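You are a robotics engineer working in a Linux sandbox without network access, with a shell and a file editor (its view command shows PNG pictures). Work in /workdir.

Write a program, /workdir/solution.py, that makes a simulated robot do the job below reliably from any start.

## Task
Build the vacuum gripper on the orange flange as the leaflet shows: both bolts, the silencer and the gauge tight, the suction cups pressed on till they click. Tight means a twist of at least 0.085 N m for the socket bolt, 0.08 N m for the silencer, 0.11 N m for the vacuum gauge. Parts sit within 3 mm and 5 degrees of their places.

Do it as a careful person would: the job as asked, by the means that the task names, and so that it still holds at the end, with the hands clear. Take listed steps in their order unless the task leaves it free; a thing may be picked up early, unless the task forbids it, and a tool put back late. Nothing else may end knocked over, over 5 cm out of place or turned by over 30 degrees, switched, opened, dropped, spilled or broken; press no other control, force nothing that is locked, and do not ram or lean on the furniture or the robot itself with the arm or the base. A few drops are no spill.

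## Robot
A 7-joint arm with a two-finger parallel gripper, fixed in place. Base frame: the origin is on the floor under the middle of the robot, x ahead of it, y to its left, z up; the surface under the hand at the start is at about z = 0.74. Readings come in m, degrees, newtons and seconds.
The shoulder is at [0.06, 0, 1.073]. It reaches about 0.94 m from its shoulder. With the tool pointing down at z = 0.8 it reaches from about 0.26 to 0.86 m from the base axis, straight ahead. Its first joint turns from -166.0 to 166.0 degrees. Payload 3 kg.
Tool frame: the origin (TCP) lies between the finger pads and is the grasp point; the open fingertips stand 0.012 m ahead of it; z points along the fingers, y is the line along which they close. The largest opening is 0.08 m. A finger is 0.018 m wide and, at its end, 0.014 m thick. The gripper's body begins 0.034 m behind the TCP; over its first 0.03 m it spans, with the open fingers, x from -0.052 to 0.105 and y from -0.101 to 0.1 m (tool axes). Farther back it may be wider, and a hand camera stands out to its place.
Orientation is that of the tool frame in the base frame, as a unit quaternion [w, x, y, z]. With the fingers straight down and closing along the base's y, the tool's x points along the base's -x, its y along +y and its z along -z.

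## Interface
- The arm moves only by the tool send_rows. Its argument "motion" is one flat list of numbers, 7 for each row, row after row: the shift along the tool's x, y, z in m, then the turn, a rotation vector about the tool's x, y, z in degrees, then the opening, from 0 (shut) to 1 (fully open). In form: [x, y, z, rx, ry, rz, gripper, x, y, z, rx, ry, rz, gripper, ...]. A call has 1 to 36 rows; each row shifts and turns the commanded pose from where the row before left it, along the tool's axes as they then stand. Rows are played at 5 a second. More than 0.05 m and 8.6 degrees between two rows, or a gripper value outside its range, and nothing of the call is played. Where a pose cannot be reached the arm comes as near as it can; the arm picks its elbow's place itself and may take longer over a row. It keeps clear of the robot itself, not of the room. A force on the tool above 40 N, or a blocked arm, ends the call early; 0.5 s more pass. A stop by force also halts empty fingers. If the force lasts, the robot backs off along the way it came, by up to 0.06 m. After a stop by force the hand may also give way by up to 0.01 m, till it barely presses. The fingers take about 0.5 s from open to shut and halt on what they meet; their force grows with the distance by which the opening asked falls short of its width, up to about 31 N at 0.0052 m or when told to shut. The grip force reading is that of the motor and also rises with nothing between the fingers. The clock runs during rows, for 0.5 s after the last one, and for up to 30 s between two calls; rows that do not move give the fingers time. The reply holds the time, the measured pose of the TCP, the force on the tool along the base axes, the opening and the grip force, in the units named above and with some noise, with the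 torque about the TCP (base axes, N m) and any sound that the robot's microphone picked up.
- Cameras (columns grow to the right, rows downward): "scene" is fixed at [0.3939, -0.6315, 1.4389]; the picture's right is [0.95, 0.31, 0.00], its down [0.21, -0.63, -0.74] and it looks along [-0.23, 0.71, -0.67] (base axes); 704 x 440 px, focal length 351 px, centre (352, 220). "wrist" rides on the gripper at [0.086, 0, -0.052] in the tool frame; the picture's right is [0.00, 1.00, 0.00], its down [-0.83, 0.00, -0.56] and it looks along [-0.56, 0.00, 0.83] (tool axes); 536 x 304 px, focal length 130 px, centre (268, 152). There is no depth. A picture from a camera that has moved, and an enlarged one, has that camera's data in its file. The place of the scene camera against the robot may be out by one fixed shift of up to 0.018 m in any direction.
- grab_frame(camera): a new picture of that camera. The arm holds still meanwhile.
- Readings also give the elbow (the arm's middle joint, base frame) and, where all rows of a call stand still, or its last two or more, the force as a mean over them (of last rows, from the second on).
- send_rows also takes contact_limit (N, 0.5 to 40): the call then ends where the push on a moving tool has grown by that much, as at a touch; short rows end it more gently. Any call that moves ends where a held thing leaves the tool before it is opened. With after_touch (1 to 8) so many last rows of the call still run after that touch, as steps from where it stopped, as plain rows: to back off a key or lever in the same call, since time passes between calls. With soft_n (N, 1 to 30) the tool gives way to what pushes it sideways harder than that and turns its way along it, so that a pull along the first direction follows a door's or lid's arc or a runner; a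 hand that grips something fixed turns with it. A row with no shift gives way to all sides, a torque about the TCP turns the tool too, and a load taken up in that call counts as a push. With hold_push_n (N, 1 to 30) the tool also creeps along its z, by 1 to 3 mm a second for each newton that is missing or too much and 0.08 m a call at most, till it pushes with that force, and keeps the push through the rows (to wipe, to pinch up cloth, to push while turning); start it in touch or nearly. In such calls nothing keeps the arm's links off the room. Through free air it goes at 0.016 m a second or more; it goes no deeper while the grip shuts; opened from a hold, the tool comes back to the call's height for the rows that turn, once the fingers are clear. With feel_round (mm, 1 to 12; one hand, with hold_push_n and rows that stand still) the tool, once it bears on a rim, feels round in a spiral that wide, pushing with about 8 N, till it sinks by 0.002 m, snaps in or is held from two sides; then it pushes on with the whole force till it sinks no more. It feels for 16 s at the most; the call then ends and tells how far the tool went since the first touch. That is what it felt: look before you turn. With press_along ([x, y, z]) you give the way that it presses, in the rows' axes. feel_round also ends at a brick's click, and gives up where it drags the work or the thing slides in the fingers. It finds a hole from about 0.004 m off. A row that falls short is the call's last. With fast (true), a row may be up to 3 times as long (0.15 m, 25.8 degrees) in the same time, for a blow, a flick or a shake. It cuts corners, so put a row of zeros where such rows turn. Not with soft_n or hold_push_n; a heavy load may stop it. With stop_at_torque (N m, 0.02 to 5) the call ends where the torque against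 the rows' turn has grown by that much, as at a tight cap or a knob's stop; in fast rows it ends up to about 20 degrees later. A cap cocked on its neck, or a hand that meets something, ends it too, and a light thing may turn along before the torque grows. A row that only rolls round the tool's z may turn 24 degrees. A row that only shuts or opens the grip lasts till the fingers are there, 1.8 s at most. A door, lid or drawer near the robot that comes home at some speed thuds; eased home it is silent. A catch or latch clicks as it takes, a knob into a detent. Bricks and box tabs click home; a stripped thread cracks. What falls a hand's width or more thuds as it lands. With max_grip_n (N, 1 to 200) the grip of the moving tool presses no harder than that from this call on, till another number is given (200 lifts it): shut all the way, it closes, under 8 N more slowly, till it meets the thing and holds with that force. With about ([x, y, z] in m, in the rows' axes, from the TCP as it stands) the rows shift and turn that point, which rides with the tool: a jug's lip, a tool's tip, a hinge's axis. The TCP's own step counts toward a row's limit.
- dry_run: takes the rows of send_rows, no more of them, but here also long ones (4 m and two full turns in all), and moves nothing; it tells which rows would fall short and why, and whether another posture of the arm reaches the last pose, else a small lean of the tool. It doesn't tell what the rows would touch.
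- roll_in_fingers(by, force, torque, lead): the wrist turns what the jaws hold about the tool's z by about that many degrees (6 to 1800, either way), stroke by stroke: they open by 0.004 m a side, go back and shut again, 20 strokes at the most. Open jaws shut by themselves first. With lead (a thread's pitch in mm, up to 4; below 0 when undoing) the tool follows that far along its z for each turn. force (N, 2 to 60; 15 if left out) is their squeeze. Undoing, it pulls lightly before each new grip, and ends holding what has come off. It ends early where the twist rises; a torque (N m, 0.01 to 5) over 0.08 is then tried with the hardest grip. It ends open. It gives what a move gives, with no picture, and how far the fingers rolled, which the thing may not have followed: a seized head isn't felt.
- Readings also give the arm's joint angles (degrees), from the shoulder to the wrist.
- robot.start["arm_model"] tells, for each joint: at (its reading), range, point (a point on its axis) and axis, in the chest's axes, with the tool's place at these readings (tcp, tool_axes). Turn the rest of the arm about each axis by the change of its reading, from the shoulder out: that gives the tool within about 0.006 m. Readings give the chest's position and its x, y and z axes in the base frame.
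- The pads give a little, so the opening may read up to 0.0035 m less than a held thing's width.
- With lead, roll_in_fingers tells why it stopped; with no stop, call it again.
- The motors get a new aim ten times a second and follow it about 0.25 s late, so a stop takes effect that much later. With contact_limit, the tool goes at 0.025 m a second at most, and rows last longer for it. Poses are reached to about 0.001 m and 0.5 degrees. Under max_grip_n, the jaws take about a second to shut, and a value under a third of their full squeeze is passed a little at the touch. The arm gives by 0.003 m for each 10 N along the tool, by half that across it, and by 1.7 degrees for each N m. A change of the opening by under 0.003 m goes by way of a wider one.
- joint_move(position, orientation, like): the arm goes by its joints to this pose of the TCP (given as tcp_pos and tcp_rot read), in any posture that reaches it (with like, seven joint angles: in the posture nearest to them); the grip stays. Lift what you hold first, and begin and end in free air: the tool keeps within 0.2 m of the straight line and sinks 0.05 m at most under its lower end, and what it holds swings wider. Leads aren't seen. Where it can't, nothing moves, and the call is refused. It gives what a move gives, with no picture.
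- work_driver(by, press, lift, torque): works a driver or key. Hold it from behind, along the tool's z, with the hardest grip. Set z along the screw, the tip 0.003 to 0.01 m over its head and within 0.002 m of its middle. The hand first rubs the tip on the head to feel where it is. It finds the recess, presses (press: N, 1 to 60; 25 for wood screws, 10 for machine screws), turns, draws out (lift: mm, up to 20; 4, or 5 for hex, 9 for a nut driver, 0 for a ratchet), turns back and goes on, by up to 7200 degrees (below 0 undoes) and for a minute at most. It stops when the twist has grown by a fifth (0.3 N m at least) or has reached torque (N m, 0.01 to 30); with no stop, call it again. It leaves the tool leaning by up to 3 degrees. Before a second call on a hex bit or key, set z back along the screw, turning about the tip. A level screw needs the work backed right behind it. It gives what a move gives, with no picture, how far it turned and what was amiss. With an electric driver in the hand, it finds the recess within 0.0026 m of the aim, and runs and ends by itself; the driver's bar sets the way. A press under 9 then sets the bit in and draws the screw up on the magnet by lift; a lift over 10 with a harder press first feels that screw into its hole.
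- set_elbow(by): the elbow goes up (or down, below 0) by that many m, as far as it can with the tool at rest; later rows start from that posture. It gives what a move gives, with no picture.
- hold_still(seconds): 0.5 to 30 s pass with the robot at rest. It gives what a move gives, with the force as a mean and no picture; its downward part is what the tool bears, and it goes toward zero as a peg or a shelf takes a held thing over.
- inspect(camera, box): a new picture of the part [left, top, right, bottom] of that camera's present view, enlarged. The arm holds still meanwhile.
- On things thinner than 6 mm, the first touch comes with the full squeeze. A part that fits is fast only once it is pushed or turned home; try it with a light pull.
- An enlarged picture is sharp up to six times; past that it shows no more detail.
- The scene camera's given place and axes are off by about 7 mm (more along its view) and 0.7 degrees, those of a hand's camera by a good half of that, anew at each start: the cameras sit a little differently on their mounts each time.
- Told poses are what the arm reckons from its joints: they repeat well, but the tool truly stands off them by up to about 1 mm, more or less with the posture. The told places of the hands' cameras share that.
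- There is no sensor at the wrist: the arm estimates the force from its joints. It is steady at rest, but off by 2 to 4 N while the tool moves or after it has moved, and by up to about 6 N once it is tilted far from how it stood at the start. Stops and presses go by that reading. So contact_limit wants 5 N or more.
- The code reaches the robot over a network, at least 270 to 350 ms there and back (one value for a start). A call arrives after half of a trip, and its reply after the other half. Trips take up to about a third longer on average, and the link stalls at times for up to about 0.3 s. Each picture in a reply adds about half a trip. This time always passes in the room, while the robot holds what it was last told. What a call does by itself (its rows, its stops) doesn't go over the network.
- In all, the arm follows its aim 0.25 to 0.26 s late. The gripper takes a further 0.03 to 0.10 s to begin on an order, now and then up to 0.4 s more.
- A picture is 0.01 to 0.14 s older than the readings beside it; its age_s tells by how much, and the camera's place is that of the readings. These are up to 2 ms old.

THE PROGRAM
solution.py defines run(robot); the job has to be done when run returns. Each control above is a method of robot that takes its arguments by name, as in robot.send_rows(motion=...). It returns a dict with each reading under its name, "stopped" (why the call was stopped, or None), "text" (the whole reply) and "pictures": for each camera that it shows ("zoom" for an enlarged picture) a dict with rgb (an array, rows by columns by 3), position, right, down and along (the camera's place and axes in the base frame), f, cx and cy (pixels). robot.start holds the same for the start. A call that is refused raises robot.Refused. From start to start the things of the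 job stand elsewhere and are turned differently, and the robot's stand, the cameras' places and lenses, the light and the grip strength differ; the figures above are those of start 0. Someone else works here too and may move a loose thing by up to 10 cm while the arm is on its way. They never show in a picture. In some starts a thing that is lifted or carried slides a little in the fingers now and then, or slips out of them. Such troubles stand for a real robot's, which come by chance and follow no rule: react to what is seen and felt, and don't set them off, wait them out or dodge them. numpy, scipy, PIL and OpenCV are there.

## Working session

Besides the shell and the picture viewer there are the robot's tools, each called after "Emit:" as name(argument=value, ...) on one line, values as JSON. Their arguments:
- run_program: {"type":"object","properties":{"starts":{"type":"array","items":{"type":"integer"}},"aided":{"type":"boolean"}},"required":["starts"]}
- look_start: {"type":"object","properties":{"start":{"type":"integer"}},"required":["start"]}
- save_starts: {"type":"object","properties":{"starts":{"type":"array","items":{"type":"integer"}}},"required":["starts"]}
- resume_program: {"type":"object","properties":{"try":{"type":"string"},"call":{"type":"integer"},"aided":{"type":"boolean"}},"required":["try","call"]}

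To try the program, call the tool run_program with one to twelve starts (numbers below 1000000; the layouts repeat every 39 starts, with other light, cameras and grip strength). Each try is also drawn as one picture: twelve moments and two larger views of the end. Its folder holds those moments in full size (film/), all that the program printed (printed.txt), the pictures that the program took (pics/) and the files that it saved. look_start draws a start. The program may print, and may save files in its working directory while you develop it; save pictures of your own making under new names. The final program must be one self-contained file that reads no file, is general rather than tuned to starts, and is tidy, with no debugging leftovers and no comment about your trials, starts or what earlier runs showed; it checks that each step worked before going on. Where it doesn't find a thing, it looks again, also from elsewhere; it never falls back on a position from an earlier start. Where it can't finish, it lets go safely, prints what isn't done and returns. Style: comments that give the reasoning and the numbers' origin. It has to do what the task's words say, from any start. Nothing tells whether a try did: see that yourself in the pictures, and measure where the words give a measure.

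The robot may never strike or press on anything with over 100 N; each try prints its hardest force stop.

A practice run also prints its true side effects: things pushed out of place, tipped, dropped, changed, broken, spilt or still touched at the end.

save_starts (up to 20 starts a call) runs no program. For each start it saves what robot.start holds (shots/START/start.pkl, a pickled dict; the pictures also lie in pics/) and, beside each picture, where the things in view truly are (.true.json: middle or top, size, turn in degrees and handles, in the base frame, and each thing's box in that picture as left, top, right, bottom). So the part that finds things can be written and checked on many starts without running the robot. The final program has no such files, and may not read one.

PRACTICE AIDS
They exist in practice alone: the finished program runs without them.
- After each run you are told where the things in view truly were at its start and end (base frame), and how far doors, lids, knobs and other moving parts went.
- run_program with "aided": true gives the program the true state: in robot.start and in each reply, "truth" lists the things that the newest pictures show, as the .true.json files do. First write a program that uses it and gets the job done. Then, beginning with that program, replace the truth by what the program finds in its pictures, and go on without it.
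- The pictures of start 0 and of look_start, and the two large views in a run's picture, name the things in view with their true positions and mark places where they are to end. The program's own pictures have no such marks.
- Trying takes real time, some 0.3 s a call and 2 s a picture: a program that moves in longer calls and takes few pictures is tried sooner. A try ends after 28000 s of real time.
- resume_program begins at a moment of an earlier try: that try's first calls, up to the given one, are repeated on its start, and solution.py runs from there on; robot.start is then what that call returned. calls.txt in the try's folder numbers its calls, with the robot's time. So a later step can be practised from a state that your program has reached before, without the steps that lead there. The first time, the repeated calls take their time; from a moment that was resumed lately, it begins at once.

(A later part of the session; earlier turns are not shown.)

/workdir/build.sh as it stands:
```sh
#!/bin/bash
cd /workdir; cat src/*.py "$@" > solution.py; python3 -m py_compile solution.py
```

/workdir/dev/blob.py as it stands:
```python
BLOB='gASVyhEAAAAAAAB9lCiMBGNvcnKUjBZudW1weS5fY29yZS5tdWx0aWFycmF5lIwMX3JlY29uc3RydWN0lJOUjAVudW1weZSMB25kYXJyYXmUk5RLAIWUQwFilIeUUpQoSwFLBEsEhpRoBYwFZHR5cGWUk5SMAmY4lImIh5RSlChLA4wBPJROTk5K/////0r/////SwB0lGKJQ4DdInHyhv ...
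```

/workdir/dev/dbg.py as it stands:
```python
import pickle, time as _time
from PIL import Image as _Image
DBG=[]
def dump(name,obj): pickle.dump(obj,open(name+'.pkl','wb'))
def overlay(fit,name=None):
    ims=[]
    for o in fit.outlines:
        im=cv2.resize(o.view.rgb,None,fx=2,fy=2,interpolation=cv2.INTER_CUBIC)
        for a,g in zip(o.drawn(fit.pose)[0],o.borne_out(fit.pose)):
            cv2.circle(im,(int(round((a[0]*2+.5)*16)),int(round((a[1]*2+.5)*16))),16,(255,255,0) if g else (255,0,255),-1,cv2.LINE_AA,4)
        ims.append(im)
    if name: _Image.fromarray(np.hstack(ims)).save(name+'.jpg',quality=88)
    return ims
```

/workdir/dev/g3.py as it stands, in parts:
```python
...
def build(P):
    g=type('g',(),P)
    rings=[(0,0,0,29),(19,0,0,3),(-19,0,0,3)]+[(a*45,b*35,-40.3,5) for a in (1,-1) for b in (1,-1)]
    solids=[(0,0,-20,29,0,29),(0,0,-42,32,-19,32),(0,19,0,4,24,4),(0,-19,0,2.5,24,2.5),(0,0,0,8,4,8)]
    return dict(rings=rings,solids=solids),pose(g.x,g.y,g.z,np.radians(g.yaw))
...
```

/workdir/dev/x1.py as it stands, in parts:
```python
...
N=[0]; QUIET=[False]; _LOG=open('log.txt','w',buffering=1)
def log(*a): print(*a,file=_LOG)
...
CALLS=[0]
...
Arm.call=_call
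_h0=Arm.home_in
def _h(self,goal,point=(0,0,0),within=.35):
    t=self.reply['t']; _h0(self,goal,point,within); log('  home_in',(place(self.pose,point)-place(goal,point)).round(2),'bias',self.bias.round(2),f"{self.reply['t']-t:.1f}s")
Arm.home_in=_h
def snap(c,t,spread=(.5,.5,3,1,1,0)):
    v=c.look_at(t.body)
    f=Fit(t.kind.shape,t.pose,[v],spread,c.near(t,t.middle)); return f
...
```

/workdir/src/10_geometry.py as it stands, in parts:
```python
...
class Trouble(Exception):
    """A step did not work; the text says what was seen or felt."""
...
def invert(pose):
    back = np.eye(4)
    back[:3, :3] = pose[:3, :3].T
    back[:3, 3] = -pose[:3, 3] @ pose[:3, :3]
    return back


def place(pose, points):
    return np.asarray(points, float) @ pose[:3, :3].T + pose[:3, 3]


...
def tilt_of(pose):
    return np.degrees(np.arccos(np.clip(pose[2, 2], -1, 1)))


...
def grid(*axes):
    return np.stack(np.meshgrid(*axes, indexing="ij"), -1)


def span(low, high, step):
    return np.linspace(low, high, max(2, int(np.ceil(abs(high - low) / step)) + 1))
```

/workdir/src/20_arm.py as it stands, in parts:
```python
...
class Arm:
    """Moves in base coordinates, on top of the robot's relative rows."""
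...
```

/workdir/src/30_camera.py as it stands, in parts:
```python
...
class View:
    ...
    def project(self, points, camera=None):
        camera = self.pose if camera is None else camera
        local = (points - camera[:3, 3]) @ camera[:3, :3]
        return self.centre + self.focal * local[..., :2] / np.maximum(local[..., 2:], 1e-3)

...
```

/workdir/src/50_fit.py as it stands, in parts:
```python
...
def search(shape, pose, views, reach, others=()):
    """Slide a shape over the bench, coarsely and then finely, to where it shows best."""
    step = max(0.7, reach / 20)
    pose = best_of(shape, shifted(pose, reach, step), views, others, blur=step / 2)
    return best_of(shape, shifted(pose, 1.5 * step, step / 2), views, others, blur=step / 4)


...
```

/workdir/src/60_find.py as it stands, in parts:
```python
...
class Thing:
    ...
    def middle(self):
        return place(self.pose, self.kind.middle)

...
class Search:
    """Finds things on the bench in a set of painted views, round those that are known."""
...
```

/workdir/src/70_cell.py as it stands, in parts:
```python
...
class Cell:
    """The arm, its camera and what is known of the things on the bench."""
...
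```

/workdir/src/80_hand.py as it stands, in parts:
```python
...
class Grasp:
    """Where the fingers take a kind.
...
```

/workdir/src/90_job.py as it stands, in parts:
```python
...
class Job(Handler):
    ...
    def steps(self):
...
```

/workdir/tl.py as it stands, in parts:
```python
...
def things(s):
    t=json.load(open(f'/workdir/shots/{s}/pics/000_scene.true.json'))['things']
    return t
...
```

View /workdir/start0/pics/000_scene.png

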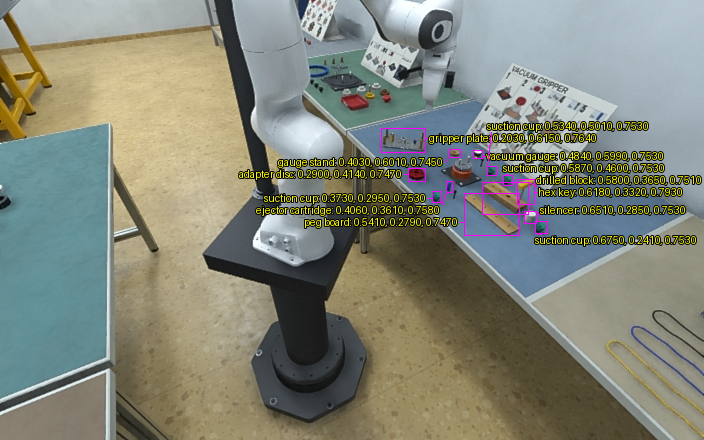

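```bash
cd /workdir && head -5 $(ls -d runs/018*)/calls.txt && python3 - <<'E'
s=open('dev/x1.py').read()
a=s.index('_h0=Arm.home_in'); b=s.index('def snap(')
s=s[:a]+'''_h0=Arm.home_in
def _h(self,goal,back,point=(0,0,0),within=.35):
    t=self.reply['t']; _h0(self,goal,back,point,within); log('  home_in',(place(self.pose,point)-place(goal,point)).round(2),f"{self.reply['t']-t:.1f}s")
Arm.home_in=_h
'''+s[b:]
s+='''
import traceback as _tb
class _Proxy:
    def __init__(s,r): s.r=r; s.start=r.start; s.Refused=r.Refused
    def __getattr__(s,n):
        f=getattr(s.r,n)
        def g(**k):
            CALLS[0]+=1
            return f(**k)
        return g
def _nm(x): return x.kind.name if isinstance(x,Thing) else x.name if isinstance(x,Kind) else ''
def _trace(cls,name,show=None):
    f=getattr(cls,name)
    def g(self,*a,**k):
        log(f"> {name} {' '.join(filter(None,map(_nm,a)))} t={self.arm.reply['t']:.0f} call={CALLS[0]}",*(show(self,*a) if show else ()))
        return f(self,*a,**k)
    setattr(cls,name,g)
_trace(Handler,'pick',lambda s,t,p:(t.middle.round(0),f'tilt {tilt_of(t.pose):.0f} yaw {p[1]:.0f} lean {p[2]} depth {p[0].depth}'))
for _n in ('put_down','bring','let_go'): _trace(Handler,_n)
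for _n in ('recover','make_room','feel_in'): _trace(Job,_n)
_s0=Cell.survey
def _s(self,*a,**k):
    log(f"> survey t={self.arm.reply['t']:.0f}"); _s0(self,*a,**k); N[0]+=1
    if self.search:
        ims=[]
        for v in self.search.views:
            im=v.rgb.copy()
            for t in self.things:
                if t is self.held: continue
                p=v.project(t.middle); cv2.circle(im,(int(p[0]),int(p[1])),10,(255,255,0),1); cv2.putText(im,t.kind.name.split()[-1][:4],(int(p[0])+10,int(p[1])),0,.45,(255,255,0),1)
            ims.append(im)
        ims+=[ims[0]*0]*(len(ims)%2)
        _Image.fromarray(np.vstack([np.hstack(ims[i:i+2]) for i in range(0,len(ims),2)])).save(f'o{N[0]:03d}_survey.jpg',quality=85)
    for t in self.things:
        if not t.mounted: log('    ',t.kind.name,t.middle.round(0),f'tilt {tilt_of(t.pose):.0f}',f"{getattr(t,'merit',0):.2f}")
Cell.survey=_s
_ho=Job.height_over
def _hov(self,b,t):
    r=_ho(self,b,t); log('  height',t.kind.name,np.round(r,2),'want',(invert(b.pose)@t.pose)[2,3].round(1)); return r
Job.height_over=_hov
_T0=Trouble.__init__
def _T(self,*a):
    _T0(self,*a); log('!! TROUBLE',*a,[f.name for f in _tb.extract_stack()[:-1] if not f.name.startswith(('_','g','<'))][-4:])
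Trouble.__init__=_T
def store(c,name):
    st=c.arm.robot.start
    K=lambda t:None if t is None else c.things.index(t)
    d={k:v for k,v in c.__dict__.items() if k not in('arm','camera','things','search','flange','held','plate','grasp')}
    dump(name,dict(corr=c.camera.correction,things=[(t.kind.name,t.pose,t.mounted,{k:v for k,v in t.__dict__.items() if k not in('kind','pose','mounted')}) for t in c.things],d=d,
        model={k:st[k] for k in ('arm_model','chest position')},aim=c.arm.aim,opening=c.arm.opening,held=K(c.held),plate=K(c.plate),grasp=c.grasp and c.grasp.__dict__,calls=CALLS[0],step=STEP[0],
        area=c.search and np.packbits(c.search.area)))
STEP=[0]; STOP=[99]
_a0=Job.attempt
def _a(self,name,step,given):
    STEP[0]=[n for n,_,_ in self.steps()].index(name)
    if STEP[0]<FIRST[0]: return True
    if STEP[0]>=STOP[0]: return False
    log(f"==== {STEP[0]} {name} t={self.arm.reply['t']:.0f} call={CALLS[0]}"); store(self,f'state{STEP[0]:02d}')
    return _a0(self,name,step,given)
Job.attempt=_a
FIRST=[0]
def restore(robot,blob):
    import base64,zlib
    S=pickle.loads(zlib.decompress(base64.b64decode(blob)))
    CALLS[0]=S['calls']; r=robot.hold_still(seconds=.5)
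    robot.start={**r,**S['model']}
    c=Job(robot); c.camera.correction=S['corr']; c.arm.aim=S['aim']; c.arm.opening=S['opening']; c.__dict__.update(S['d'])
    K={k.name:k for k in list(globals().values()) if isinstance(k,Kind)}
    for n,p,m,e in S['things']:
        t=Thing(K[n],p,m); t.__dict__.update(e); c.things.append(t)
    c.flange=c.things[0]
    for k in('held','plate'): setattr(c,k,None if S[k] is None else c.things[S[k]])
    if S['grasp']: c.grasp=Grasp(0,0,0); c.grasp.__dict__.update(S['grasp'])
    if S['area'] is not None:
        c.search=Search.__new__(Search); c.search.ground=place(c.flange.pose, grid(span(-600, 700, 3.), span(-400, 450, 3.), [-50])[:, :, 0])
        sh=c.search.ground.shape[:2]; c.search.area=np.unpackbits(S['area'])[:sh[0]*sh[1]].reshape(sh)>0
    FIRST[0]=S['step']
    return c
def run(robot):
    robot=_Proxy(robot)
    try:
        c=restore(robot,BLOB) if 'BLOB' in globals() else Job(robot)
        globals().get('experiment',Job.work)(c)
        log('END t=',c.arm.reply['t'])
    except Exception:
        log(_tb.format_exc()); print(_tb.format_exc()[-600:])
'''
open('dev/x1.py','w').write(s)
E
cat > blob.sh <<'E'
#!/bin/bash
# blob.sh RUN STEP : make dev/blob.py, print call number
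python3 - "$@" <<'P'
import sys,glob,zlib,base64,pickle
d=glob.glob(f'/workdir/runs/{sys.argv[1]}*')[0]; b=open(f'{d}/state{int(sys.argv[2]):02d}.pkl','rb').read()
open('/workdir/dev/blob.py','w').write("BLOB='%s'\n"%base64.b64encode(zlib.compress(b)).decode()); print(d,'call',pickle.loads(b)['calls'])
P
E
cat > dv.sh <<'E'
#!/bin/bash
cd /workdir; ./build.sh dev/dbg.py dev/x1.py "$@"
E
chmod +x dv.sh; ./dv.sh
```

```text
1 2.1 s send_rows
2 2.4 s inspect
3 6.0 s send_rows
4 6.3 s inspect
5 9.6 s send_rows
```

Emit:
run_program(starts=[0,2,4,8])

```text
start 0: the program ran to its end; ended at 667 s after 470 calls; force stops 0; side effects: none; picture: runs/021_start0/film.png
truly, at the start (base frame, m): adapter disc middle [0.29, 0.414, 0.747], turned 4.0 degrees; gripper plate middle [0.203, 0.615, 0.764], turned -175.0 degrees; ejector cartridge middle [0.406, 0.361, 0.758], turned 82.0 degrees; silencer middle [0.651, 0.285, 0.753], turned -34.0 degrees; vacuum gauge middle [0.484, 0.599, 0.753], turned -88.0 degrees; suction cup middle [0.587, 0.46, 0.753], turned -172.0 degrees; suction cup middle [0.373, 0.295, 0.753], turned 32.0 degrees; suction cup middle [0.534, 0.501, 0.753], turned 110.0 degrees; suction cup middle [0.675, 0.241, 0.753], turned -49.0 degrees; gauge stand middle [0.403, 0.601, 0.745], turned -45.0 degrees; hex key middle [0.618, 0.332, 0.793], turned -41.0 degrees; peg board middle [0.541, 0.279, 0.747], turned -45.0 degrees; drilled block middle [0.58, 0.365, 0.751], turned -41.0 degrees
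truly, at the end (base frame, m): gripper plate middle [0.439, 0.459, 0.828], turned -45.0 degrees; ejector cartridge middle [0.406, 0.361, 0.758], turned 82.0 degrees; socket bolt middle [0.641, 0.091, 0.744], turned 80.0 degrees; silencer middle [0.651, 0.285, 0.753], turned -34.0 degrees; vacuum gauge middle [0.484, 0.599, 0.753], turned -88.0 degrees; suction cup middle [0.587, 0.46, 0.753], turned -172.0 degrees; suction cup middle [0.373, 0.295, 0.753], turned 32.0 degrees; suction cup middle [0.534, 0.501, 0.753], turned 110.0 degrees; suction cup middle [0.675, 0.241, 0.753], turned -49.0 degrees; gauge stand middle [0.403, 0.601, 0.745], turned -45.0 degrees; leaflet middle [0.645, 0.67, 0.873], turned -47.0 degrees
the gripper plate: the flange does not show where it should
the gripper plate: the flange does not show where it should
putting in bolt 1: the socket bolt is not where it was seen
putting in bolt 1: something on the bench has been moved
putting in bolt 1: the arm did not get where it was sent (it fell short)
putting in bolt 1: the arm did not get where it was sent (it fell short)
putting in bolt 1: the arm did not get where it was sent (it fell short)
Traceback (most recent call last):
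  File "solution.py", line 1703, in run
    globals().get('experiment',Job.work)(c)
    ~~~~~~~~~~~~~~~~~~~~~~~~~~~~~~~~~~~~^^^
  File "solution.py", line 1565, in work
    self.arm.go(raised(self.arm.aim, 60))
    ~~~~~~~~~~~^^^^^^^^^^^^^^^^^^^^^^^^^^
  File "solution.py", line 217, in go
    raise Trouble(f"the arm did not get where it was sent ({stopped or 'it fell short'})")
<run_path>.Trouble: the arm did not get where it was sent (it fell short)

start 2: the program ran to its end; ended at 1564 s after 1125 calls; force stops 1, the hardest at 40 N; side effects: none; picture: runs/021_start2/film.png
truly, at the start (base frame, m): adapter disc middle [0.268, 0.447, 0.747], turned -93.0 degrees; gripper plate middle [0.248, 0.691, 0.764], turned 177.0 degrees; ejector cartridge middle [0.424, 0.36, 0.758], turned -41.0 degrees; socket bolt middle [0.343, 0.554, 0.756], turned 47.0 degrees; socket bolt middle [0.537, 0.179, 0.756], turned -173.0 degrees; silencer middle [0.522, 0.436, 0.753], turned -1.0 degrees; vacuum gauge middle [0.342, 0.377, 0.753], turned -174.0 degrees; suction cup middle [0.428, 0.26, 0.753], turned -163.0 degrees; suction cup middle [0.512, 0.614, 0.753], turned -127.0 degrees; suction cup middle [0.688, 0.23, 0.753], turned 51.0 degrees; suction cup middle [0.481, 0.393, 0.753], turned 135.0 degrees; gauge stand middle [0.403, 0.601, 0.745], turned -45.0 degrees; hex key middle [0.654, 0.342, 0.793], turned -38.0 degrees; peg board middle [0.541, 0.279, 0.747], turned -45.0 degrees; drilled block middle [0.614, 0.373, 0.751], turned -38.0 degrees; leaflet middle [0.617, 0.73, 0.873], turned -46.0 degrees
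truly, at the end (base frame, m): gripper plate middle [0.438, 0.459, 0.828], turned -44.0 degrees; ejector cartridge middle [0.424, 0.36, 0.758], turned -41.0 degrees; socket bolt middle [0.239, 0.649, 0.744], turned -10.0 degrees; silencer middle [0.621, 0.093, 0.753], turned -105.0 degrees; vacuum gauge middle [0.342, 0.377, 0.753], turned -174.0 degrees; suction cup middle [0.428, 0.26, 0.753], turned -163.0 degrees; suction cup middle [0.512, 0.614, 0.753], turned -127.0 degrees; suction cup middle [0.688, 0.23, 0.753], turned 51.0 degrees; suction cup middle [0.215, 0.525, 0.753], turned 85.0 degrees; leaflet middle [0.617, 0.73, 0.873], turned -46.0 degrees; hex key middle [0.654, 0.342, 0.793], turned -38.0 degrees; gauge stand middle [0.403, 0.601, 0.745], turned -45.0 degrees; drilled block middle [0.614, 0.373, 0.751], turned -38.0 degrees; peg board middle [0.541, 0.279, 0.747], turned -45.0 degrees
putting in bolt 1: something on the bench has been moved
putting in bolt 1: the socket bolt is not where it was seen
putting in bolt 1: no way was found to hold the socket bolt upright
putting in bolt 1: no way was found to hold the socket bolt upright
putting in bolt 1: no way was found to hold the socket bolt upright
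Not done: putting in bolt 1, putting in bolt 2, tightening bolt 1, tightening bolt 2, putting the key back, the ejector cartridge, the silencer, the vacuum gauge, suction cup 1, suction cup 2, suction cup 3, suction cup 4

start 4: the program ran to its end; ended at 220 s after 137 calls; force stops 0; side effects: vg plate is still touched; picture: runs/021_start4/film.png
truly, at the start (base frame, m): adapter disc middle [0.455, 0.428, 0.747], turned 157.0 degrees; gripper plate middle [0.285, 0.752, 0.764], turned 119.0 degrees; ejector cartridge middle [0.462, 0.599, 0.758], turned 83.0 degrees; socket bolt middle [0.664, 0.436, 0.756], turned -27.0 degrees; silencer middle [0.591, 0.506, 0.753], turned 27.0 degrees; vacuum gauge middle [0.386, 0.625, 0.753], turned 18.0 degrees; suction cup middle [0.55, 0.608, 0.753], turned -124.0 degrees; suction cup middle [0.813, 0.327, 0.753], turned -172.0 degrees; suction cup middle [0.617, 0.561, 0.753], turned 128.0 degrees; suction cup middle [0.555, 0.266, 0.753], turned 91.0 degrees
truly, at the end (base frame, m): gripper plate middle [0.508, 0.529, 1.111], turned -38.0 degrees; vacuum gauge middle [0.386, 0.625, 0.753], turned 18.0 degrees; suction cup middle [0.336, 0.543, 0.753], turned -152.0 degrees; suction cup middle [0.617, 0.561, 0.753], turned 128.0 degrees; hex key middle [0.758, 0.483, 0.793], turned -28.0 degrees; gauge stand middle [0.474, 0.672, 0.745], turned -45.0 degrees; leaflet middle [0.762, 0.694, 0.873], turned -43.0 degrees; drilled block middle [0.714, 0.506, 0.751], turned -28.0 degrees
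the gripper plate: the flange does not show where it should
the gripper plate: there is no place to put the gripper plate down
the gripper plate: there is no place to put the gripper plate down
the gripper plate: there is no place to put the gripper plate down
the gripper plate: there is no place to put the gripper plate down
Not done: the gripper plate, putting in bolt 1, putting in bolt 2, tightening bolt 1, tightening bolt 2, putting the key back, the ejector cartridge, the silencer, the vacuum gauge, suction cup 1, suction cup 2, suction cup 3, suction cup 4

start 8: the program ran to its end; ended at 922 s after 626 calls; force stops 0; side effects: none; picture: runs/021_start8/film.png
truly, at the start (base frame, m): adapter disc middle [0.156, 0.511, 0.747], turned 53.0 degrees; gripper plate middle [0.084, 0.641, 0.764], turned -101.0 degrees; ejector cartridge middle [0.483, 0.368, 0.758], turned 130.0 degrees; silencer middle [0.244, 0.46, 0.753], turned -73.0 degrees; vacuum gauge middle [0.255, 0.586, 0.753], turned -87.0 degrees; suction cup middle [0.375, 0.237, 0.753], turned -117.0 degrees; suction cup middle [0.421, 0.174, 0.753], turned 116.0 degrees; suction cup middle [0.266, 0.332, 0.753], turned -104.0 degrees; suction cup middle [0.631, 0.316, 0.753], turned 93.0 degrees; gauge stand middle [0.297, 0.636, 0.745], turned -45.0 degrees; hex key middle [0.528, 0.469, 0.793], turned -44.0 degrees; drilled block middle [0.493, 0.504, 0.751], turned -44.0 degrees; peg board middle [0.435, 0.315, 0.747], turned -45.0 degrees
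truly, at the end (base frame, m): gripper plate middle [0.333, 0.495, 0.828], turned -45.0 degrees; ejector cartridge middle [0.483, 0.368, 0.758], turned 130.0 degrees; socket bolt middle [0.119, 0.597, 0.756], turned 87.0 degrees; silencer middle [0.244, 0.46, 0.753], turned -73.0 degrees; vacuum gauge middle [0.255, 0.586, 0.753], turned -87.0 degrees; suction cup middle [0.375, 0.237, 0.753], turned -117.0 degrees; suction cup middle [0.421, 0.174, 0.753], turned 116.0 degrees; suction cup middle [0.266, 0.332, 0.753], turned -104.0 degrees; suction cup middle [0.631, 0.316, 0.753], turned 93.0 degrees; gauge stand middle [0.297, 0.636, 0.745], turned -45.0 degrees; drilled block middle [0.493, 0.504, 0.751], turned -44.0 degrees; hex key middle [0.528, 0.469, 0.793], turned -44.0 degrees; peg board middle [0.435, 0.315, 0.747], turned -45.0 degrees
putting in bolt 1: the socket bolt is not where it was seen
putting in bolt 1: the arm did not get where it was sent (it fell short)
putting in bolt 1: no way was found to hold the socket bolt upright
putting in bolt 1: no way was found to hold the socket bolt upright
putting in bolt 1: the socket bolt is not where it was seen
Not done: putting in bolt 1, putting in bolt 2, tightening bolt 1, tightening bolt 2, putting the key back, the ejector cartridge, the silencer, the vacuum gauge, suction cup 1, suction cup 2, suction cup 3, suction cup 4
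```

```bash
cd /workdir; cut -c1-220 runs/021_start0/log.txt | head -150
```

```text
==== 0 finding the flange t=0 call=0
==== 1 looking over the bench t=20 call=14
> survey t=20
     drilled block [581. 364. 751.] tilt 0 1.18
     hex key [619. 331. 793.] tilt 0 0.00
     peg board [541. 278. 749.] tilt 0 1.20
     gripper plate [204. 614. 763.] tilt 0 0.99
     adapter disc [291. 413. 747.] tilt 0 0.95
     gauge stand [404. 600. 745.] tilt 0 1.24
     suction cup [535. 500. 752.] tilt 0 1.20
     suction cup [588. 458. 752.] tilt 0 1.15
     suction cup [675. 239. 753.] tilt 0 1.01
     suction cup [374. 295. 753.] tilt 0 0.99
     vacuum gauge [485. 598. 754.] tilt 0 0.74
     silencer [652. 284. 754.] tilt 0 1.18
     ejector cartridge [407. 360. 758.] tilt 0 1.12
     socket bolt [503. 541. 756.] tilt 0 1.04
     socket bolt [429. 321. 756.] tilt 0 0.94
==== 2 the adapter disc t=41 call=34
> pick adapter disc t=41 call=34 [291. 413. 747.] tilt 0 yaw -79 lean 0 depth 6
 o2 fit_resting DISC 0.97 [ 0.09  0.44 -0.85  0.    0.    0.63]
 o3 fit_resting DISC 0.72 [ 0.1   0.46 -0.91  0.    0.   -1.74]
 o4 fit_resting DISC 0.78 [ 0.1   0.42 -0.85  0.    0.    0.58]
 o5 fit_resting DISC 0.72 [ 0.1   0.43 -0.92  0.    0.   -1.81]
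 o6 fit_resting DISC 0.85 [-0.12 -0.08  0.24  0.    0.    0.01]
  home_in [ 0.33  0.08 -0.15] 2.6s
 o7 fit_resting DISC 0.82 [ 0.01 -0.04  0.11  0.    0.    0.  ]
 o8 check_grip DISC 0.86 [-0.2   0.06 -0.11 -0.02  0.31 -0.09]
 o9 check_grip DISC 0.84 [-0.49  0.07  0.05 -0.02  0.24 -0.09]
> bring flange t=63 call=44
 o10 check_grip DISC 0.83 [-0.08 -0.01  0.03  0.01  0.09  0.08]
 o11 check_grip DISC 0.83 [-0.14 -0.01  0.06  0.01  0.07  0.08]
 o12 bring FLANGE 0.95 [ 0.02 -0.08  0.19  0.    0.   -0.01]
 o13 check_grip DISC 0.80 [-0.02  0.04  0.08  0.04 -0.18  0.05]
 o14 check_grip DISC 0.80 [-0.05  0.03  0.1   0.04 -0.19  0.06]
 o15 bring FLANGE 0.92 [-0.06 -0.13  0.08  0.    0.    0.02]
  home_in [ 0.09  0.28 -0.04] 2.6s
  t=75.0 send_rows {'contact_limit': 12} 
     tcp_pos: [0.4388, 0.459, 0.8047]; wrist_force: [2.6, 0.5, 3.4]; moment: [-0.06, 0.15, 0.05]; width: 0.0565; grasp_force: 30.8
> let_go  t=75 call=52
 o16 height_over FLANGE 0.92 [-0.27  0.13  0.13  0.    0.    0.04]
 o17 height_over DISC 0.89 [-0.01  0.1  -0.18  0.    0.    0.  ]
  height adapter disc [-0.58  0.89] want 0.0
==== 3 the gripper plate t=79 call=56
> pick gripper plate t=79 call=56 [204. 614. 763.] tilt 0 yaw -53 lean 0 depth 6
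 o18 fit_resting PLATE 0.86 [-0.51  0.52  0.15  0.    0.    0.1 ]
 o19 fit_resting PLATE 0.85 [-0.18 -0.12  0.14  0.    0.    0.1 ]
 o20 fit_resting PLATE 0.85 [ 0.09  0.06 -0.01  0.    0.   -0.  ]
  home_in [ 0.47 -0.02  0.35] 2.5s
 o21 fit_resting PLATE 0.86 [-0.02  0.02 -0.13  0.    0.    0.04]
 o22 check_grip PLATE 0.84 [-0.08 -0.04  0.27 -0.14 -0.09 -0.09]
 o23 check_grip PLATE 0.85 [-0.1  -0.06  0.29 -0.15 -0.09 -0.09]
> put_down  t=94 call=66
  t=100.9 send_rows {'contact_limit': 6} STOP:stopped in row 7: the force on the tool changed by as much a
     tcp_pos: [0.1917, 0.6503, 0.7667]; wrist_force: [-2.0, 0.5, -2.7]; moment: [-0.14, -0.34, 0.07]; width: 0.0198; grasp_force: 31.2
> let_go  t=101 call=69
> pick gripper plate t=104 call=71 [192. 651. 763.] tilt 0 yaw -61 lean 0 depth 6
 o24 fit_resting PLATE 0.77 [ 0.17 -0.01 -0.05  0.    0.   -0.13]
 o25 fit_resting PLATE 0.77 [ 0.19  0.   -0.04  0.    0.   -0.13]
 o26 fit_resting PLATE 0.78 [-0.09 -0.13 -0.03  0.    0.   -0.02]
  home_in [ 0.58 -0.12 -0.27] 2.6s
 o27 fit_resting PLATE 0.80 [-0.06  0.06  0.14  0.    0.   -0.02]
 o28 check_grip PLATE 0.87 [-0.15  0.12 -0.08 -0.13  0.04  0.36]
 o29 check_grip PLATE 0.87 [-0.16  0.12 -0.08 -0.13  0.04  0.36]
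> bring flange t=115 call=81
 o30 check_grip PLATE 0.71 [-0.09 -0.37  0.01 -0.54  0.05  1.5 ]
 o31 check_grip PLATE 0.71 [-0.12 -0.4   0.01 -0.56  0.07  1.51]
 o32 bring FLANGE 0.00 [0. 0. 0. 0. 0. 0.]
!! TROUBLE the flange does not show where it should ['fit_plate', 'mount', 'insert', 'bring']
> recover  t=122 call=84
> put_down  t=127 call=86
  t=136.5 send_rows {'contact_limit': 6} STOP:stopped in row 7: the force on the tool changed by as much a
     tcp_pos: [0.1903, 0.6496, 0.7657]; wrist_force: [-0.7, 0.9, -2.3]; moment: [-0.29, -0.21, 0.02]; width: 0.0191; grasp_force: 31.4
> let_go  t=136 call=89
> survey t=141
     drilled block [582. 364. 751.] tilt 0 1.22
     hex key [619. 331. 793.] tilt 0 0.00
     peg board [542. 278. 749.] tilt 0 1.25
     gripper plate [191. 650. 763.] tilt 0 1.06
     gauge stand [404. 600. 745.] tilt 0 1.26
     suction cup [536. 500. 753.] tilt 0 1.19
     suction cup [589. 458. 753.] tilt 0 1.14
     suction cup [675. 239. 753.] tilt 0 1.04
     suction cup [375. 294. 753.] tilt 0 0.99
     vacuum gauge [485. 598. 754.] tilt 0 0.76
     silencer [652. 284. 754.] tilt 0 1.19
     ejector cartridge [407. 360. 758.] tilt 0 1.11
     socket bolt [503. 541. 756.] tilt 0 1.07
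     socket bolt [429. 321. 756.] tilt 0 1.00
> pick gripper plate t=156 call=112 [191. 650. 763.] tilt 0 yaw -61 lean 0 depth 6
 o34 fit_resting PLATE 0.79 [-0.46  0.61  0.24  0.    0.    0.16]
 o35 fit_resting PLATE 0.79 [ 0.18 -0.07  0.25  0.    0.    0.16]
 o36 fit_resting PLATE 0.81 [ 0.08 -0.06 -0.    0.    0.   -0.01]
  home_in [-0.21 -0.22  0.  ] 2.6s
 o37 fit_resting PLATE 0.81 [-0.05 -0.03 -0.08  0.    0.   -0.04]
 o38 check_grip PLATE 0.81 [ 0.03 -0.02 -0.16 -0.07 -0.02 -0.23]
 o39 check_grip PLATE 0.82 [ 0.04 -0.03 -0.17 -0.07 -0.03 -0.22]
> bring flange t=178 call=122
 o40 check_grip PLATE 0.87 [ 0.03  0.02  0.13  0.07 -0.02 -0.58]
 o41 check_grip PLATE 0.88 [ 0.03  0.02  0.13  0.07 -0.01 -0.58]
 o42 bring FLANGE 0.00 [0. 0. 0. 0. 0. 0.]
!! TROUBLE the flange does not show where it should ['fit_plate', 'mount', 'insert', 'bring']
> recover  t=184 call=125
> put_down  t=189 call=127
  t=197.3 send_rows {'contact_limit': 6} STOP:stopped in row 7: the force on the tool changed by as much a
     tcp_pos: [0.1884, 0.6486, 0.7665]; wrist_force: [0.9, 1.5, -0.9]; moment: [-0.23, 0.01, 0.0]; width: 0.0196; grasp_force: 30.9
> let_go  t=197 call=130
> survey t=202
     drilled block [582. 364. 751.] tilt 0 1.22
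     hex key [619. 331. 793.] tilt 0 0.00
     peg board [542. 278. 749.] tilt 0 1.26
     gripper plate [189. 649. 763.] tilt 0 1.07
     gauge stand [404. 600. 745.] tilt 0 1.26
     suction cup [535. 500. 753.] tilt 0 1.18
     suction cup [589. 459. 753.] tilt 0 1.13
     suction cup [675. 239. 753.] tilt 0 1.03
     suction cup [374. 295. 753.] tilt 0 0.94
     vacuum gauge [485. 598. 754.] tilt 0 0.76
     silencer [652. 284. 754.] tilt 0 1.22
     ejector cartridge [407. 360. 758.] tilt 0 1.13
     socket bolt [503. 541. 756.] tilt 0 1.07
     socket bolt [429. 322. 756.] tilt 0 0.98
> pick gripper plate t=217 call=153 [189. 649. 763.] tilt 0 yaw -61 lean 0 depth 6
 o44 fit_resting PLATE 0.87 [-0.43  0.6  -0.03  0.    0.    0.22]
 o45 fit_resting PLATE 0.86 [ 0.25 -0.09 -0.03  0.    0.    0.23]
 o46 fit_resting PLATE 0.86 [-0.01 -0.08 -0.06  0.    0.    0.02]
  home_in [ 0.28 -0.21  0.17] 2.6s
 o47 fit_resting PLATE 0.85 [-0.04 -0.05 -0.01  0.    0.   -0.02]
 o48 check_grip PLATE 0.84 [ 0.    0.2   0.76 -0.22 -0.07  0.23]
 o49 check_grip PLATE 0.84 [ 0.    0.21 -0.22 -0.21 -0.06  0.23]
> bring flange t=239 call=163
 o50 check_grip PLATE 0.82 [-0.01 -0.03  0.05  0.04  0.11 -0.03]
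 o51 check_grip PLATE 0.82 [-0.02 -0.03  0.05  0.04  0.12 -0.03]
 o52 bring FLANGE 0.84 [-0.09 -0.1  -0.04  0.    0.    0.02]
 o53 check_grip PLATE 0.82 [ 0.01 -0.06 -0.06 -0.11 -0.07 -0.03]
 o54 check_grip PLATE 0.82 [ 0.02 -0.06 -0.07 -0.11 -0.07 -0.02]
 o55 bring FLANGE 0.85 [0.04 0.08 0.07 0.   0.   0.02]
  home_in [0.44 0.2  0.23] 7.7s
  t=257.1 send_rows {'contact_limit': 14} 
     tcp_pos: [0.4391, 0.4586, 0.8309]; wrist_force: [-0.4, 0.1, 1.8]; moment: [-0.1, -0.04, -0.13]; width: 0.0198; grasp_force: 31.5
> let_go  t=257 call=175
 o56 height_over FLANGE 0.88 [-0.03  0.12  0.11  0.    0.    0.01]
 o57 height_over PLATE 0.81 [ 0.26  0.13 -0.09  0.    0.    0.  ]
  height gripper plate [13.91  0.81] want 14.0
==== 4 putting in bolt 1 t=261 call=179
> pick socket bolt t=261 call=179 [503. 541. 756.] tilt 0 yaw 21 lean 0 depth 5
 o58 fit_resting BOLT 0.89 [-0.67 -0.01 -0.41  0.    0.    0.  ]
 o59 fit_resting BOLT 0.89 [-0.06 -0.01 -0.5   0.    0.    0.  ]
 o60 fit_resting BOLT 0.86 [-0.2   0.03  0.04  0.    0.    0.  ]
  home_in [-0.1  -0.3   0.46] 4.9s
```

```bash
cd /workdir && cut -c1-200 runs/021_start0/log.txt | sed -n '150,400p' | grep -v '^     [a-z][a-z ]* \[' | head -120
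```

```text
  home_in [-0.1  -0.3   0.46] 4.9s
 o61 fit_resting BOLT 0.82 [-0.1  -0.07 -0.03  0.    0.    0.  ]
 o62 check_grip BOLT 0.76 [-0.04  0.1  -0.48  0.26 -1.37  0.  ]
 o63 check_grip BOLT 0.76 [ 0.98  0.03 -0.16  0.21 -0.41  0.  ]
> put_down  t=279 call=191
  t=289.1 send_rows {'contact_limit': 6} STOP:stopped in row 7: the force on the tool changed by as much a
     tcp_pos: [0.2398, 0.5715, 0.7739]; wrist_force: [0.3, -0.9, 1.9]; moment: [-0.12, 0.01, -0.09]; width: 0.0086; grasp_force: 30.9
> let_go  t=289 call=194
> pick socket bolt t=292 call=196 [241. 575. 756.] tilt 0 yaw -67 lean 0 depth 5
 o64 fit_resting BOLT 0.96 [-0.38 -0.25 -0.53  0.    0.    0.  ]
 o65 fit_resting BOLT 0.95 [-0.02  0.38 -0.46  0.    0.    0.  ]
 o66 fit_resting BOLT 0.93 [-0.29  0.58 -1.    0.    0.    0.  ]
  home_in [ 0.46 -0.17  0.54] 2.6s
 o67 fit_resting BOLT 0.82 [ 0.03 -0.21  0.32  0.    0.    0.  ]
 o68 check_grip BOLT 0.83 [-0.   -0.05 -0.51 -1.1  -0.64  0.  ]
 o69 check_grip BOLT 0.76 [ 1.   -0.03 -0.79 -0.92 -0.64  0.  ]
> put_down  t=303 call=206
  t=310.2 send_rows {'contact_limit': 6} 
     tcp_pos: [0.2395, 0.5704, 0.7727]; wrist_force: [-1.4, -0.5, 2.0]; moment: [0.04, -0.22, 0.07]; width: 0.0088; grasp_force: 30.7
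> let_go  t=310 call=209
> pick socket bolt t=313 call=211 [240. 574. 755.] tilt 1 yaw -67 lean 0 depth 5
 o70 fit_resting BOLT 0.86 [-1.3  -0.79 -0.09  0.    0.    0.  ]
 o71 fit_resting BOLT 0.87 [ 0.05  0.17 -0.04  0.    0.    0.  ]
 o72 fit_resting BOLT 0.79 [-0.04 -0.21  0.47  0.    0.    0.  ]
  home_in [-0.24  0.38  0.57] 4.6s
 o73 fit_resting BOLT 0.76 [ 0.08 -0.36  0.5   0.    0.    0.  ]
 o74 check_grip BOLT 0.89 [-0.06 -0.01 -0.16  0.44 -0.8   0.  ]
 o75 check_grip BOLT 0.79 [ 1.27 -0.06 -0.83  0.35 -0.43  0.  ]
> put_down  t=326 call=223
  t=333.5 send_rows {'contact_limit': 6} STOP:stopped in row 7: the force on the tool changed by as much a
     tcp_pos: [0.2394, 0.5712, 0.7742]; wrist_force: [1.0, 1.2, 0.0]; moment: [-0.16, -0.04, -0.05]; width: 0.0088; grasp_force: 31.3
> let_go  t=334 call=226
> pick socket bolt t=337 call=228 [240. 574. 756.] tilt 0 yaw -67 lean 0 depth 5
 o76 fit_resting BOLT 0.95 [-0.68 -0.37 -0.52  0.    0.    0.  ]
 o77 fit_resting BOLT 0.95 [ 0.02  0.25 -0.47  0.    0.    0.  ]
 o78 fit_resting BOLT 0.92 [ 0.02  0.2  -0.16  0.    0.    0.  ]
  home_in [0.5  0.1  0.36] 2.4s
 o79 fit_resting BOLT 0.82 [ 0.05 -0.35  0.58  0.    0.    0.  ]
 o80 check_grip BOLT 0.85 [-0.02 -0.05  0.04 -1.65 -1.14  0.  ]
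 o81 check_grip BOLT 0.83 [ 0.87 -0.04 -1.03 -1.46  0.56  0.  ]
> put_down  t=348 call=238
  t=354.5 send_rows {'contact_limit': 6} STOP:stopped in row 7: the force on the tool changed by as much a
     tcp_pos: [0.2388, 0.5721, 0.7737]; wrist_force: [1.0, 1.1, 3.3]; moment: [-0.12, 0.0, -0.07]; width: 0.0086; grasp_force: 31.1
> let_go  t=354 call=241
> pick socket bolt t=358 call=243 [239. 575. 756.] tilt 1 yaw -67 lean 0 depth 5
 o82 fit_resting BOLT 0.26 [ 0.28 -0.65 -0.12  0.    0.    0.  ]
 o83 fit_resting BOLT 0.33 [0.31 0.33 0.02 0.   0.   0.  ]
!! TROUBLE the socket bolt is not where it was seen ['mount', 'fetch', 'pick', 'first_look']
> recover  t=360 call=246
> survey t=366
> pick socket bolt t=383 call=269 [429. 321. 756.] tilt 0 yaw -99 lean 0 depth 5
 o85 fit_resting BOLT 0.95 [-0.28  0.59 -0.47  0.    0.    0.  ]
 o86 fit_resting BOLT 0.94 [ 0.06  0.28 -0.51  0.    0.    0.  ]
 o87 fit_resting BOLT 0.88 [ 0.    0.38 -0.34  0.    0.    0.  ]
  home_in [-0.19 -0.1  -0.04] 2.5s
 o88 fit_resting BOLT 0.86 [-0.01 -0.15  0.25  0.    0.    0.  ]
 o89 check_grip BOLT 0.85 [-0.01  0.09 -0.07  0.73 -1.14  0.  ]
 o90 check_grip BOLT 0.85 [ 0.11  0.08 -0.12  0.71  0.7   0.  ]
> put_down  t=403 call=279
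  t=410.4 send_rows {'contact_limit': 6} STOP:stopped in row 7: the force on the tool changed by as much a
     tcp_pos: [0.6439, 0.0919, 0.7738]; wrist_force: [0.1, -0.4, -0.4]; moment: [-0.07, 0.0, -0.07]; width: 0.0088; grasp_force: 31.1
> let_go  t=410 call=282
> pick socket bolt t=414 call=284 [647.  92. 756.] tilt 1 yaw -131 lean 0 depth 5
!! TROUBLE something on the bench has been moved ['set_bolt', 'mount', 'fetch', 'pick']
> recover  t=416 call=286
> survey t=422
> pick socket bolt t=438 call=309 [648.  76. 745.] tilt 86 yaw -83 lean 0 depth 9
 o92 fit_resting BOLT 0.87 [-0.36  0.26 -0.55 -3.56 -0.52 -0.65]
 o93 fit_resting BOLT 0.87 [-0.03  0.25 -0.56 -3.55 -0.52 -0.66]
 o94 fit_resting BOLT 0.84 [-0.01  0.01  0.26  0.48  0.02 -0.05]
  home_in [ 0.25 -0.1   0.09] 2.5s
 o95 fit_resting BOLT 0.82 [-0.    0.33 -0.4   0.61  0.04 -0.04]
 o96 check_grip BOLT 0.94 [-0.02  0.09  0.06 -0.12  0.01  0.  ]
 o97 check_grip BOLT 0.94 [ 0.47  0.07 -0.52 -0.13 -0.22  0.  ]
> put_down  t=458 call=319
  t=465.9 send_rows {'contact_limit': 6} STOP:stopped in row 7: the force on the tool changed by as much a
     tcp_pos: [0.6571, 0.0928, 0.7549]; wrist_force: [-0.5, 1.7, 1.9]; moment: [-0.26, -0.07, -0.08]; width: 0.0088; grasp_force: 31.2
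> let_go  t=466 call=322
> survey t=470
> pick socket bolt t=487 call=344 [233. 588. 744.] tilt 86 yaw 305 lean 0 depth 9
 o99 fit_resting BOLT 0.85 [-0.44  0.44 -0.26  1.1   0.72  0.26]
 o100 fit_resting BOLT 0.84 [-0.13  0.13 -0.32  1.14  0.75  0.26]
 o101 fit_resting BOLT 0.83 [-0.3   0.18 -0.43  0.11  0.16 -0.37]
  home_in [ 0.26  0.28 -0.39] 2.4s
 o102 fit_resting BOLT 0.80 [ 0.1  -0.15  0.31 -0.09 -0.09  0.04]
 o103 check_grip BOLT 0.77 [-0.15  0.26 -1.14 -0.17  1.16  0.  ]
 o104 check_grip BOLT 0.77 [ 0.44  0.2  -0.53 -0.22  0.24  0.  ]
> put_down  t=510 call=355
  t=516.2 send_rows {'contact_limit': 6} STOP:stopped in row 7: the force on the tool changed by as much a
     tcp_pos: [0.244, 0.5843, 0.7525]; wrist_force: [-0.6, 0.7, 1.5]; moment: [-0.06, -0.16, -0.01]; width: 0.0088; grasp_force: 31.4
> let_go  t=516 call=358
> survey t=520
> pick socket bolt t=536 call=380 [644.  91. 744.] tilt 86 yaw 188 lean 0 depth 9
 o106 fit_resting BOLT 0.90 [ 0.39  0.21 -0.84 -0.48  2.58  0.74]
 o107 fit_resting BOLT 0.85 [ 0.29  0.12 -0.39  0.   -0.99  0.61]
 o108 fit_resting BOLT 0.88 [ 0.15 -0.01 -0.04  0.12 -0.84  0.08]
  home_in [-0.09  0.09 -0.09] 8.6s
 o109 fit_resting BOLT 0.87 [-0.22  0.02  0.2   0.14 -0.57 -0.2 ]
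 o110 check_grip BOLT 0.79 [-0.05 -0.08 -0.25  0.07 -0.16  0.  ]
 o111 check_grip BOLT 0.80 [-0.35 -0.09 -0.04  0.09 -0.39  0.  ]
> put_down  t=566 call=396
  t=572.2 send_rows {'contact_limit': 6} 
     tcp_pos: [0.6548, 0.0924, 0.7531]; wrist_force: [-1.4, 1.0, 1.4]; moment: [-0.18, -0.18, -0.02]; width: 0.0088; grasp_force: 31.6
> let_go  t=572 call=400
> survey t=577
> pick socket bolt t=594 call=423 [240. 571. 745.] tilt 86 yaw 252 lean 0 depth 9
 o113 fit_resting BOLT 0.85 [-0.23  0.87 -0.38  0.94 -0.37  0.32]
 o114 fit_resting BOLT 0.84 [ 0.12  0.25 -0.43  0.99 -0.39  0.36]
 o115 fit_resting BOLT 0.77 [ 0.34  0.36 -0.81 -0.14  0.01  0.16]
  home_in [ 0.11 -0.19  0.25] 4.9s
 o116 fit_resting BOLT 0.83 [-0.03  0.17 -0.12  0.    0.03 -0.23]
 o117 check_grip BOLT 0.80 [-0.    0.21  0.03 -0.19 -0.03  0.  ]
 o118 check_grip BOLT 0.82 [-0.3   0.23  0.06 -0.24 -1.69  0.  ]
> put_down  t=618 call=435
  t=623.9 send_rows {'contact_limit': 6} STOP:stopped in row 7: the force on the tool changed by as much a
     tcp_pos: [0.243, 0.5829, 0.7539]; wrist_force: [0.9, 0.0, -0.5]; moment: [-0.09, 0.06, -0.03]; width: 0.0088; grasp_force: 31.3
> let_go  t=624 call=438
> survey t=628
> pick socket bolt t=643 call=460 [240. 570. 745.] tilt 86 yaw -108 lean 45 depth 9
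  t=654.1 send_rows {} 
```

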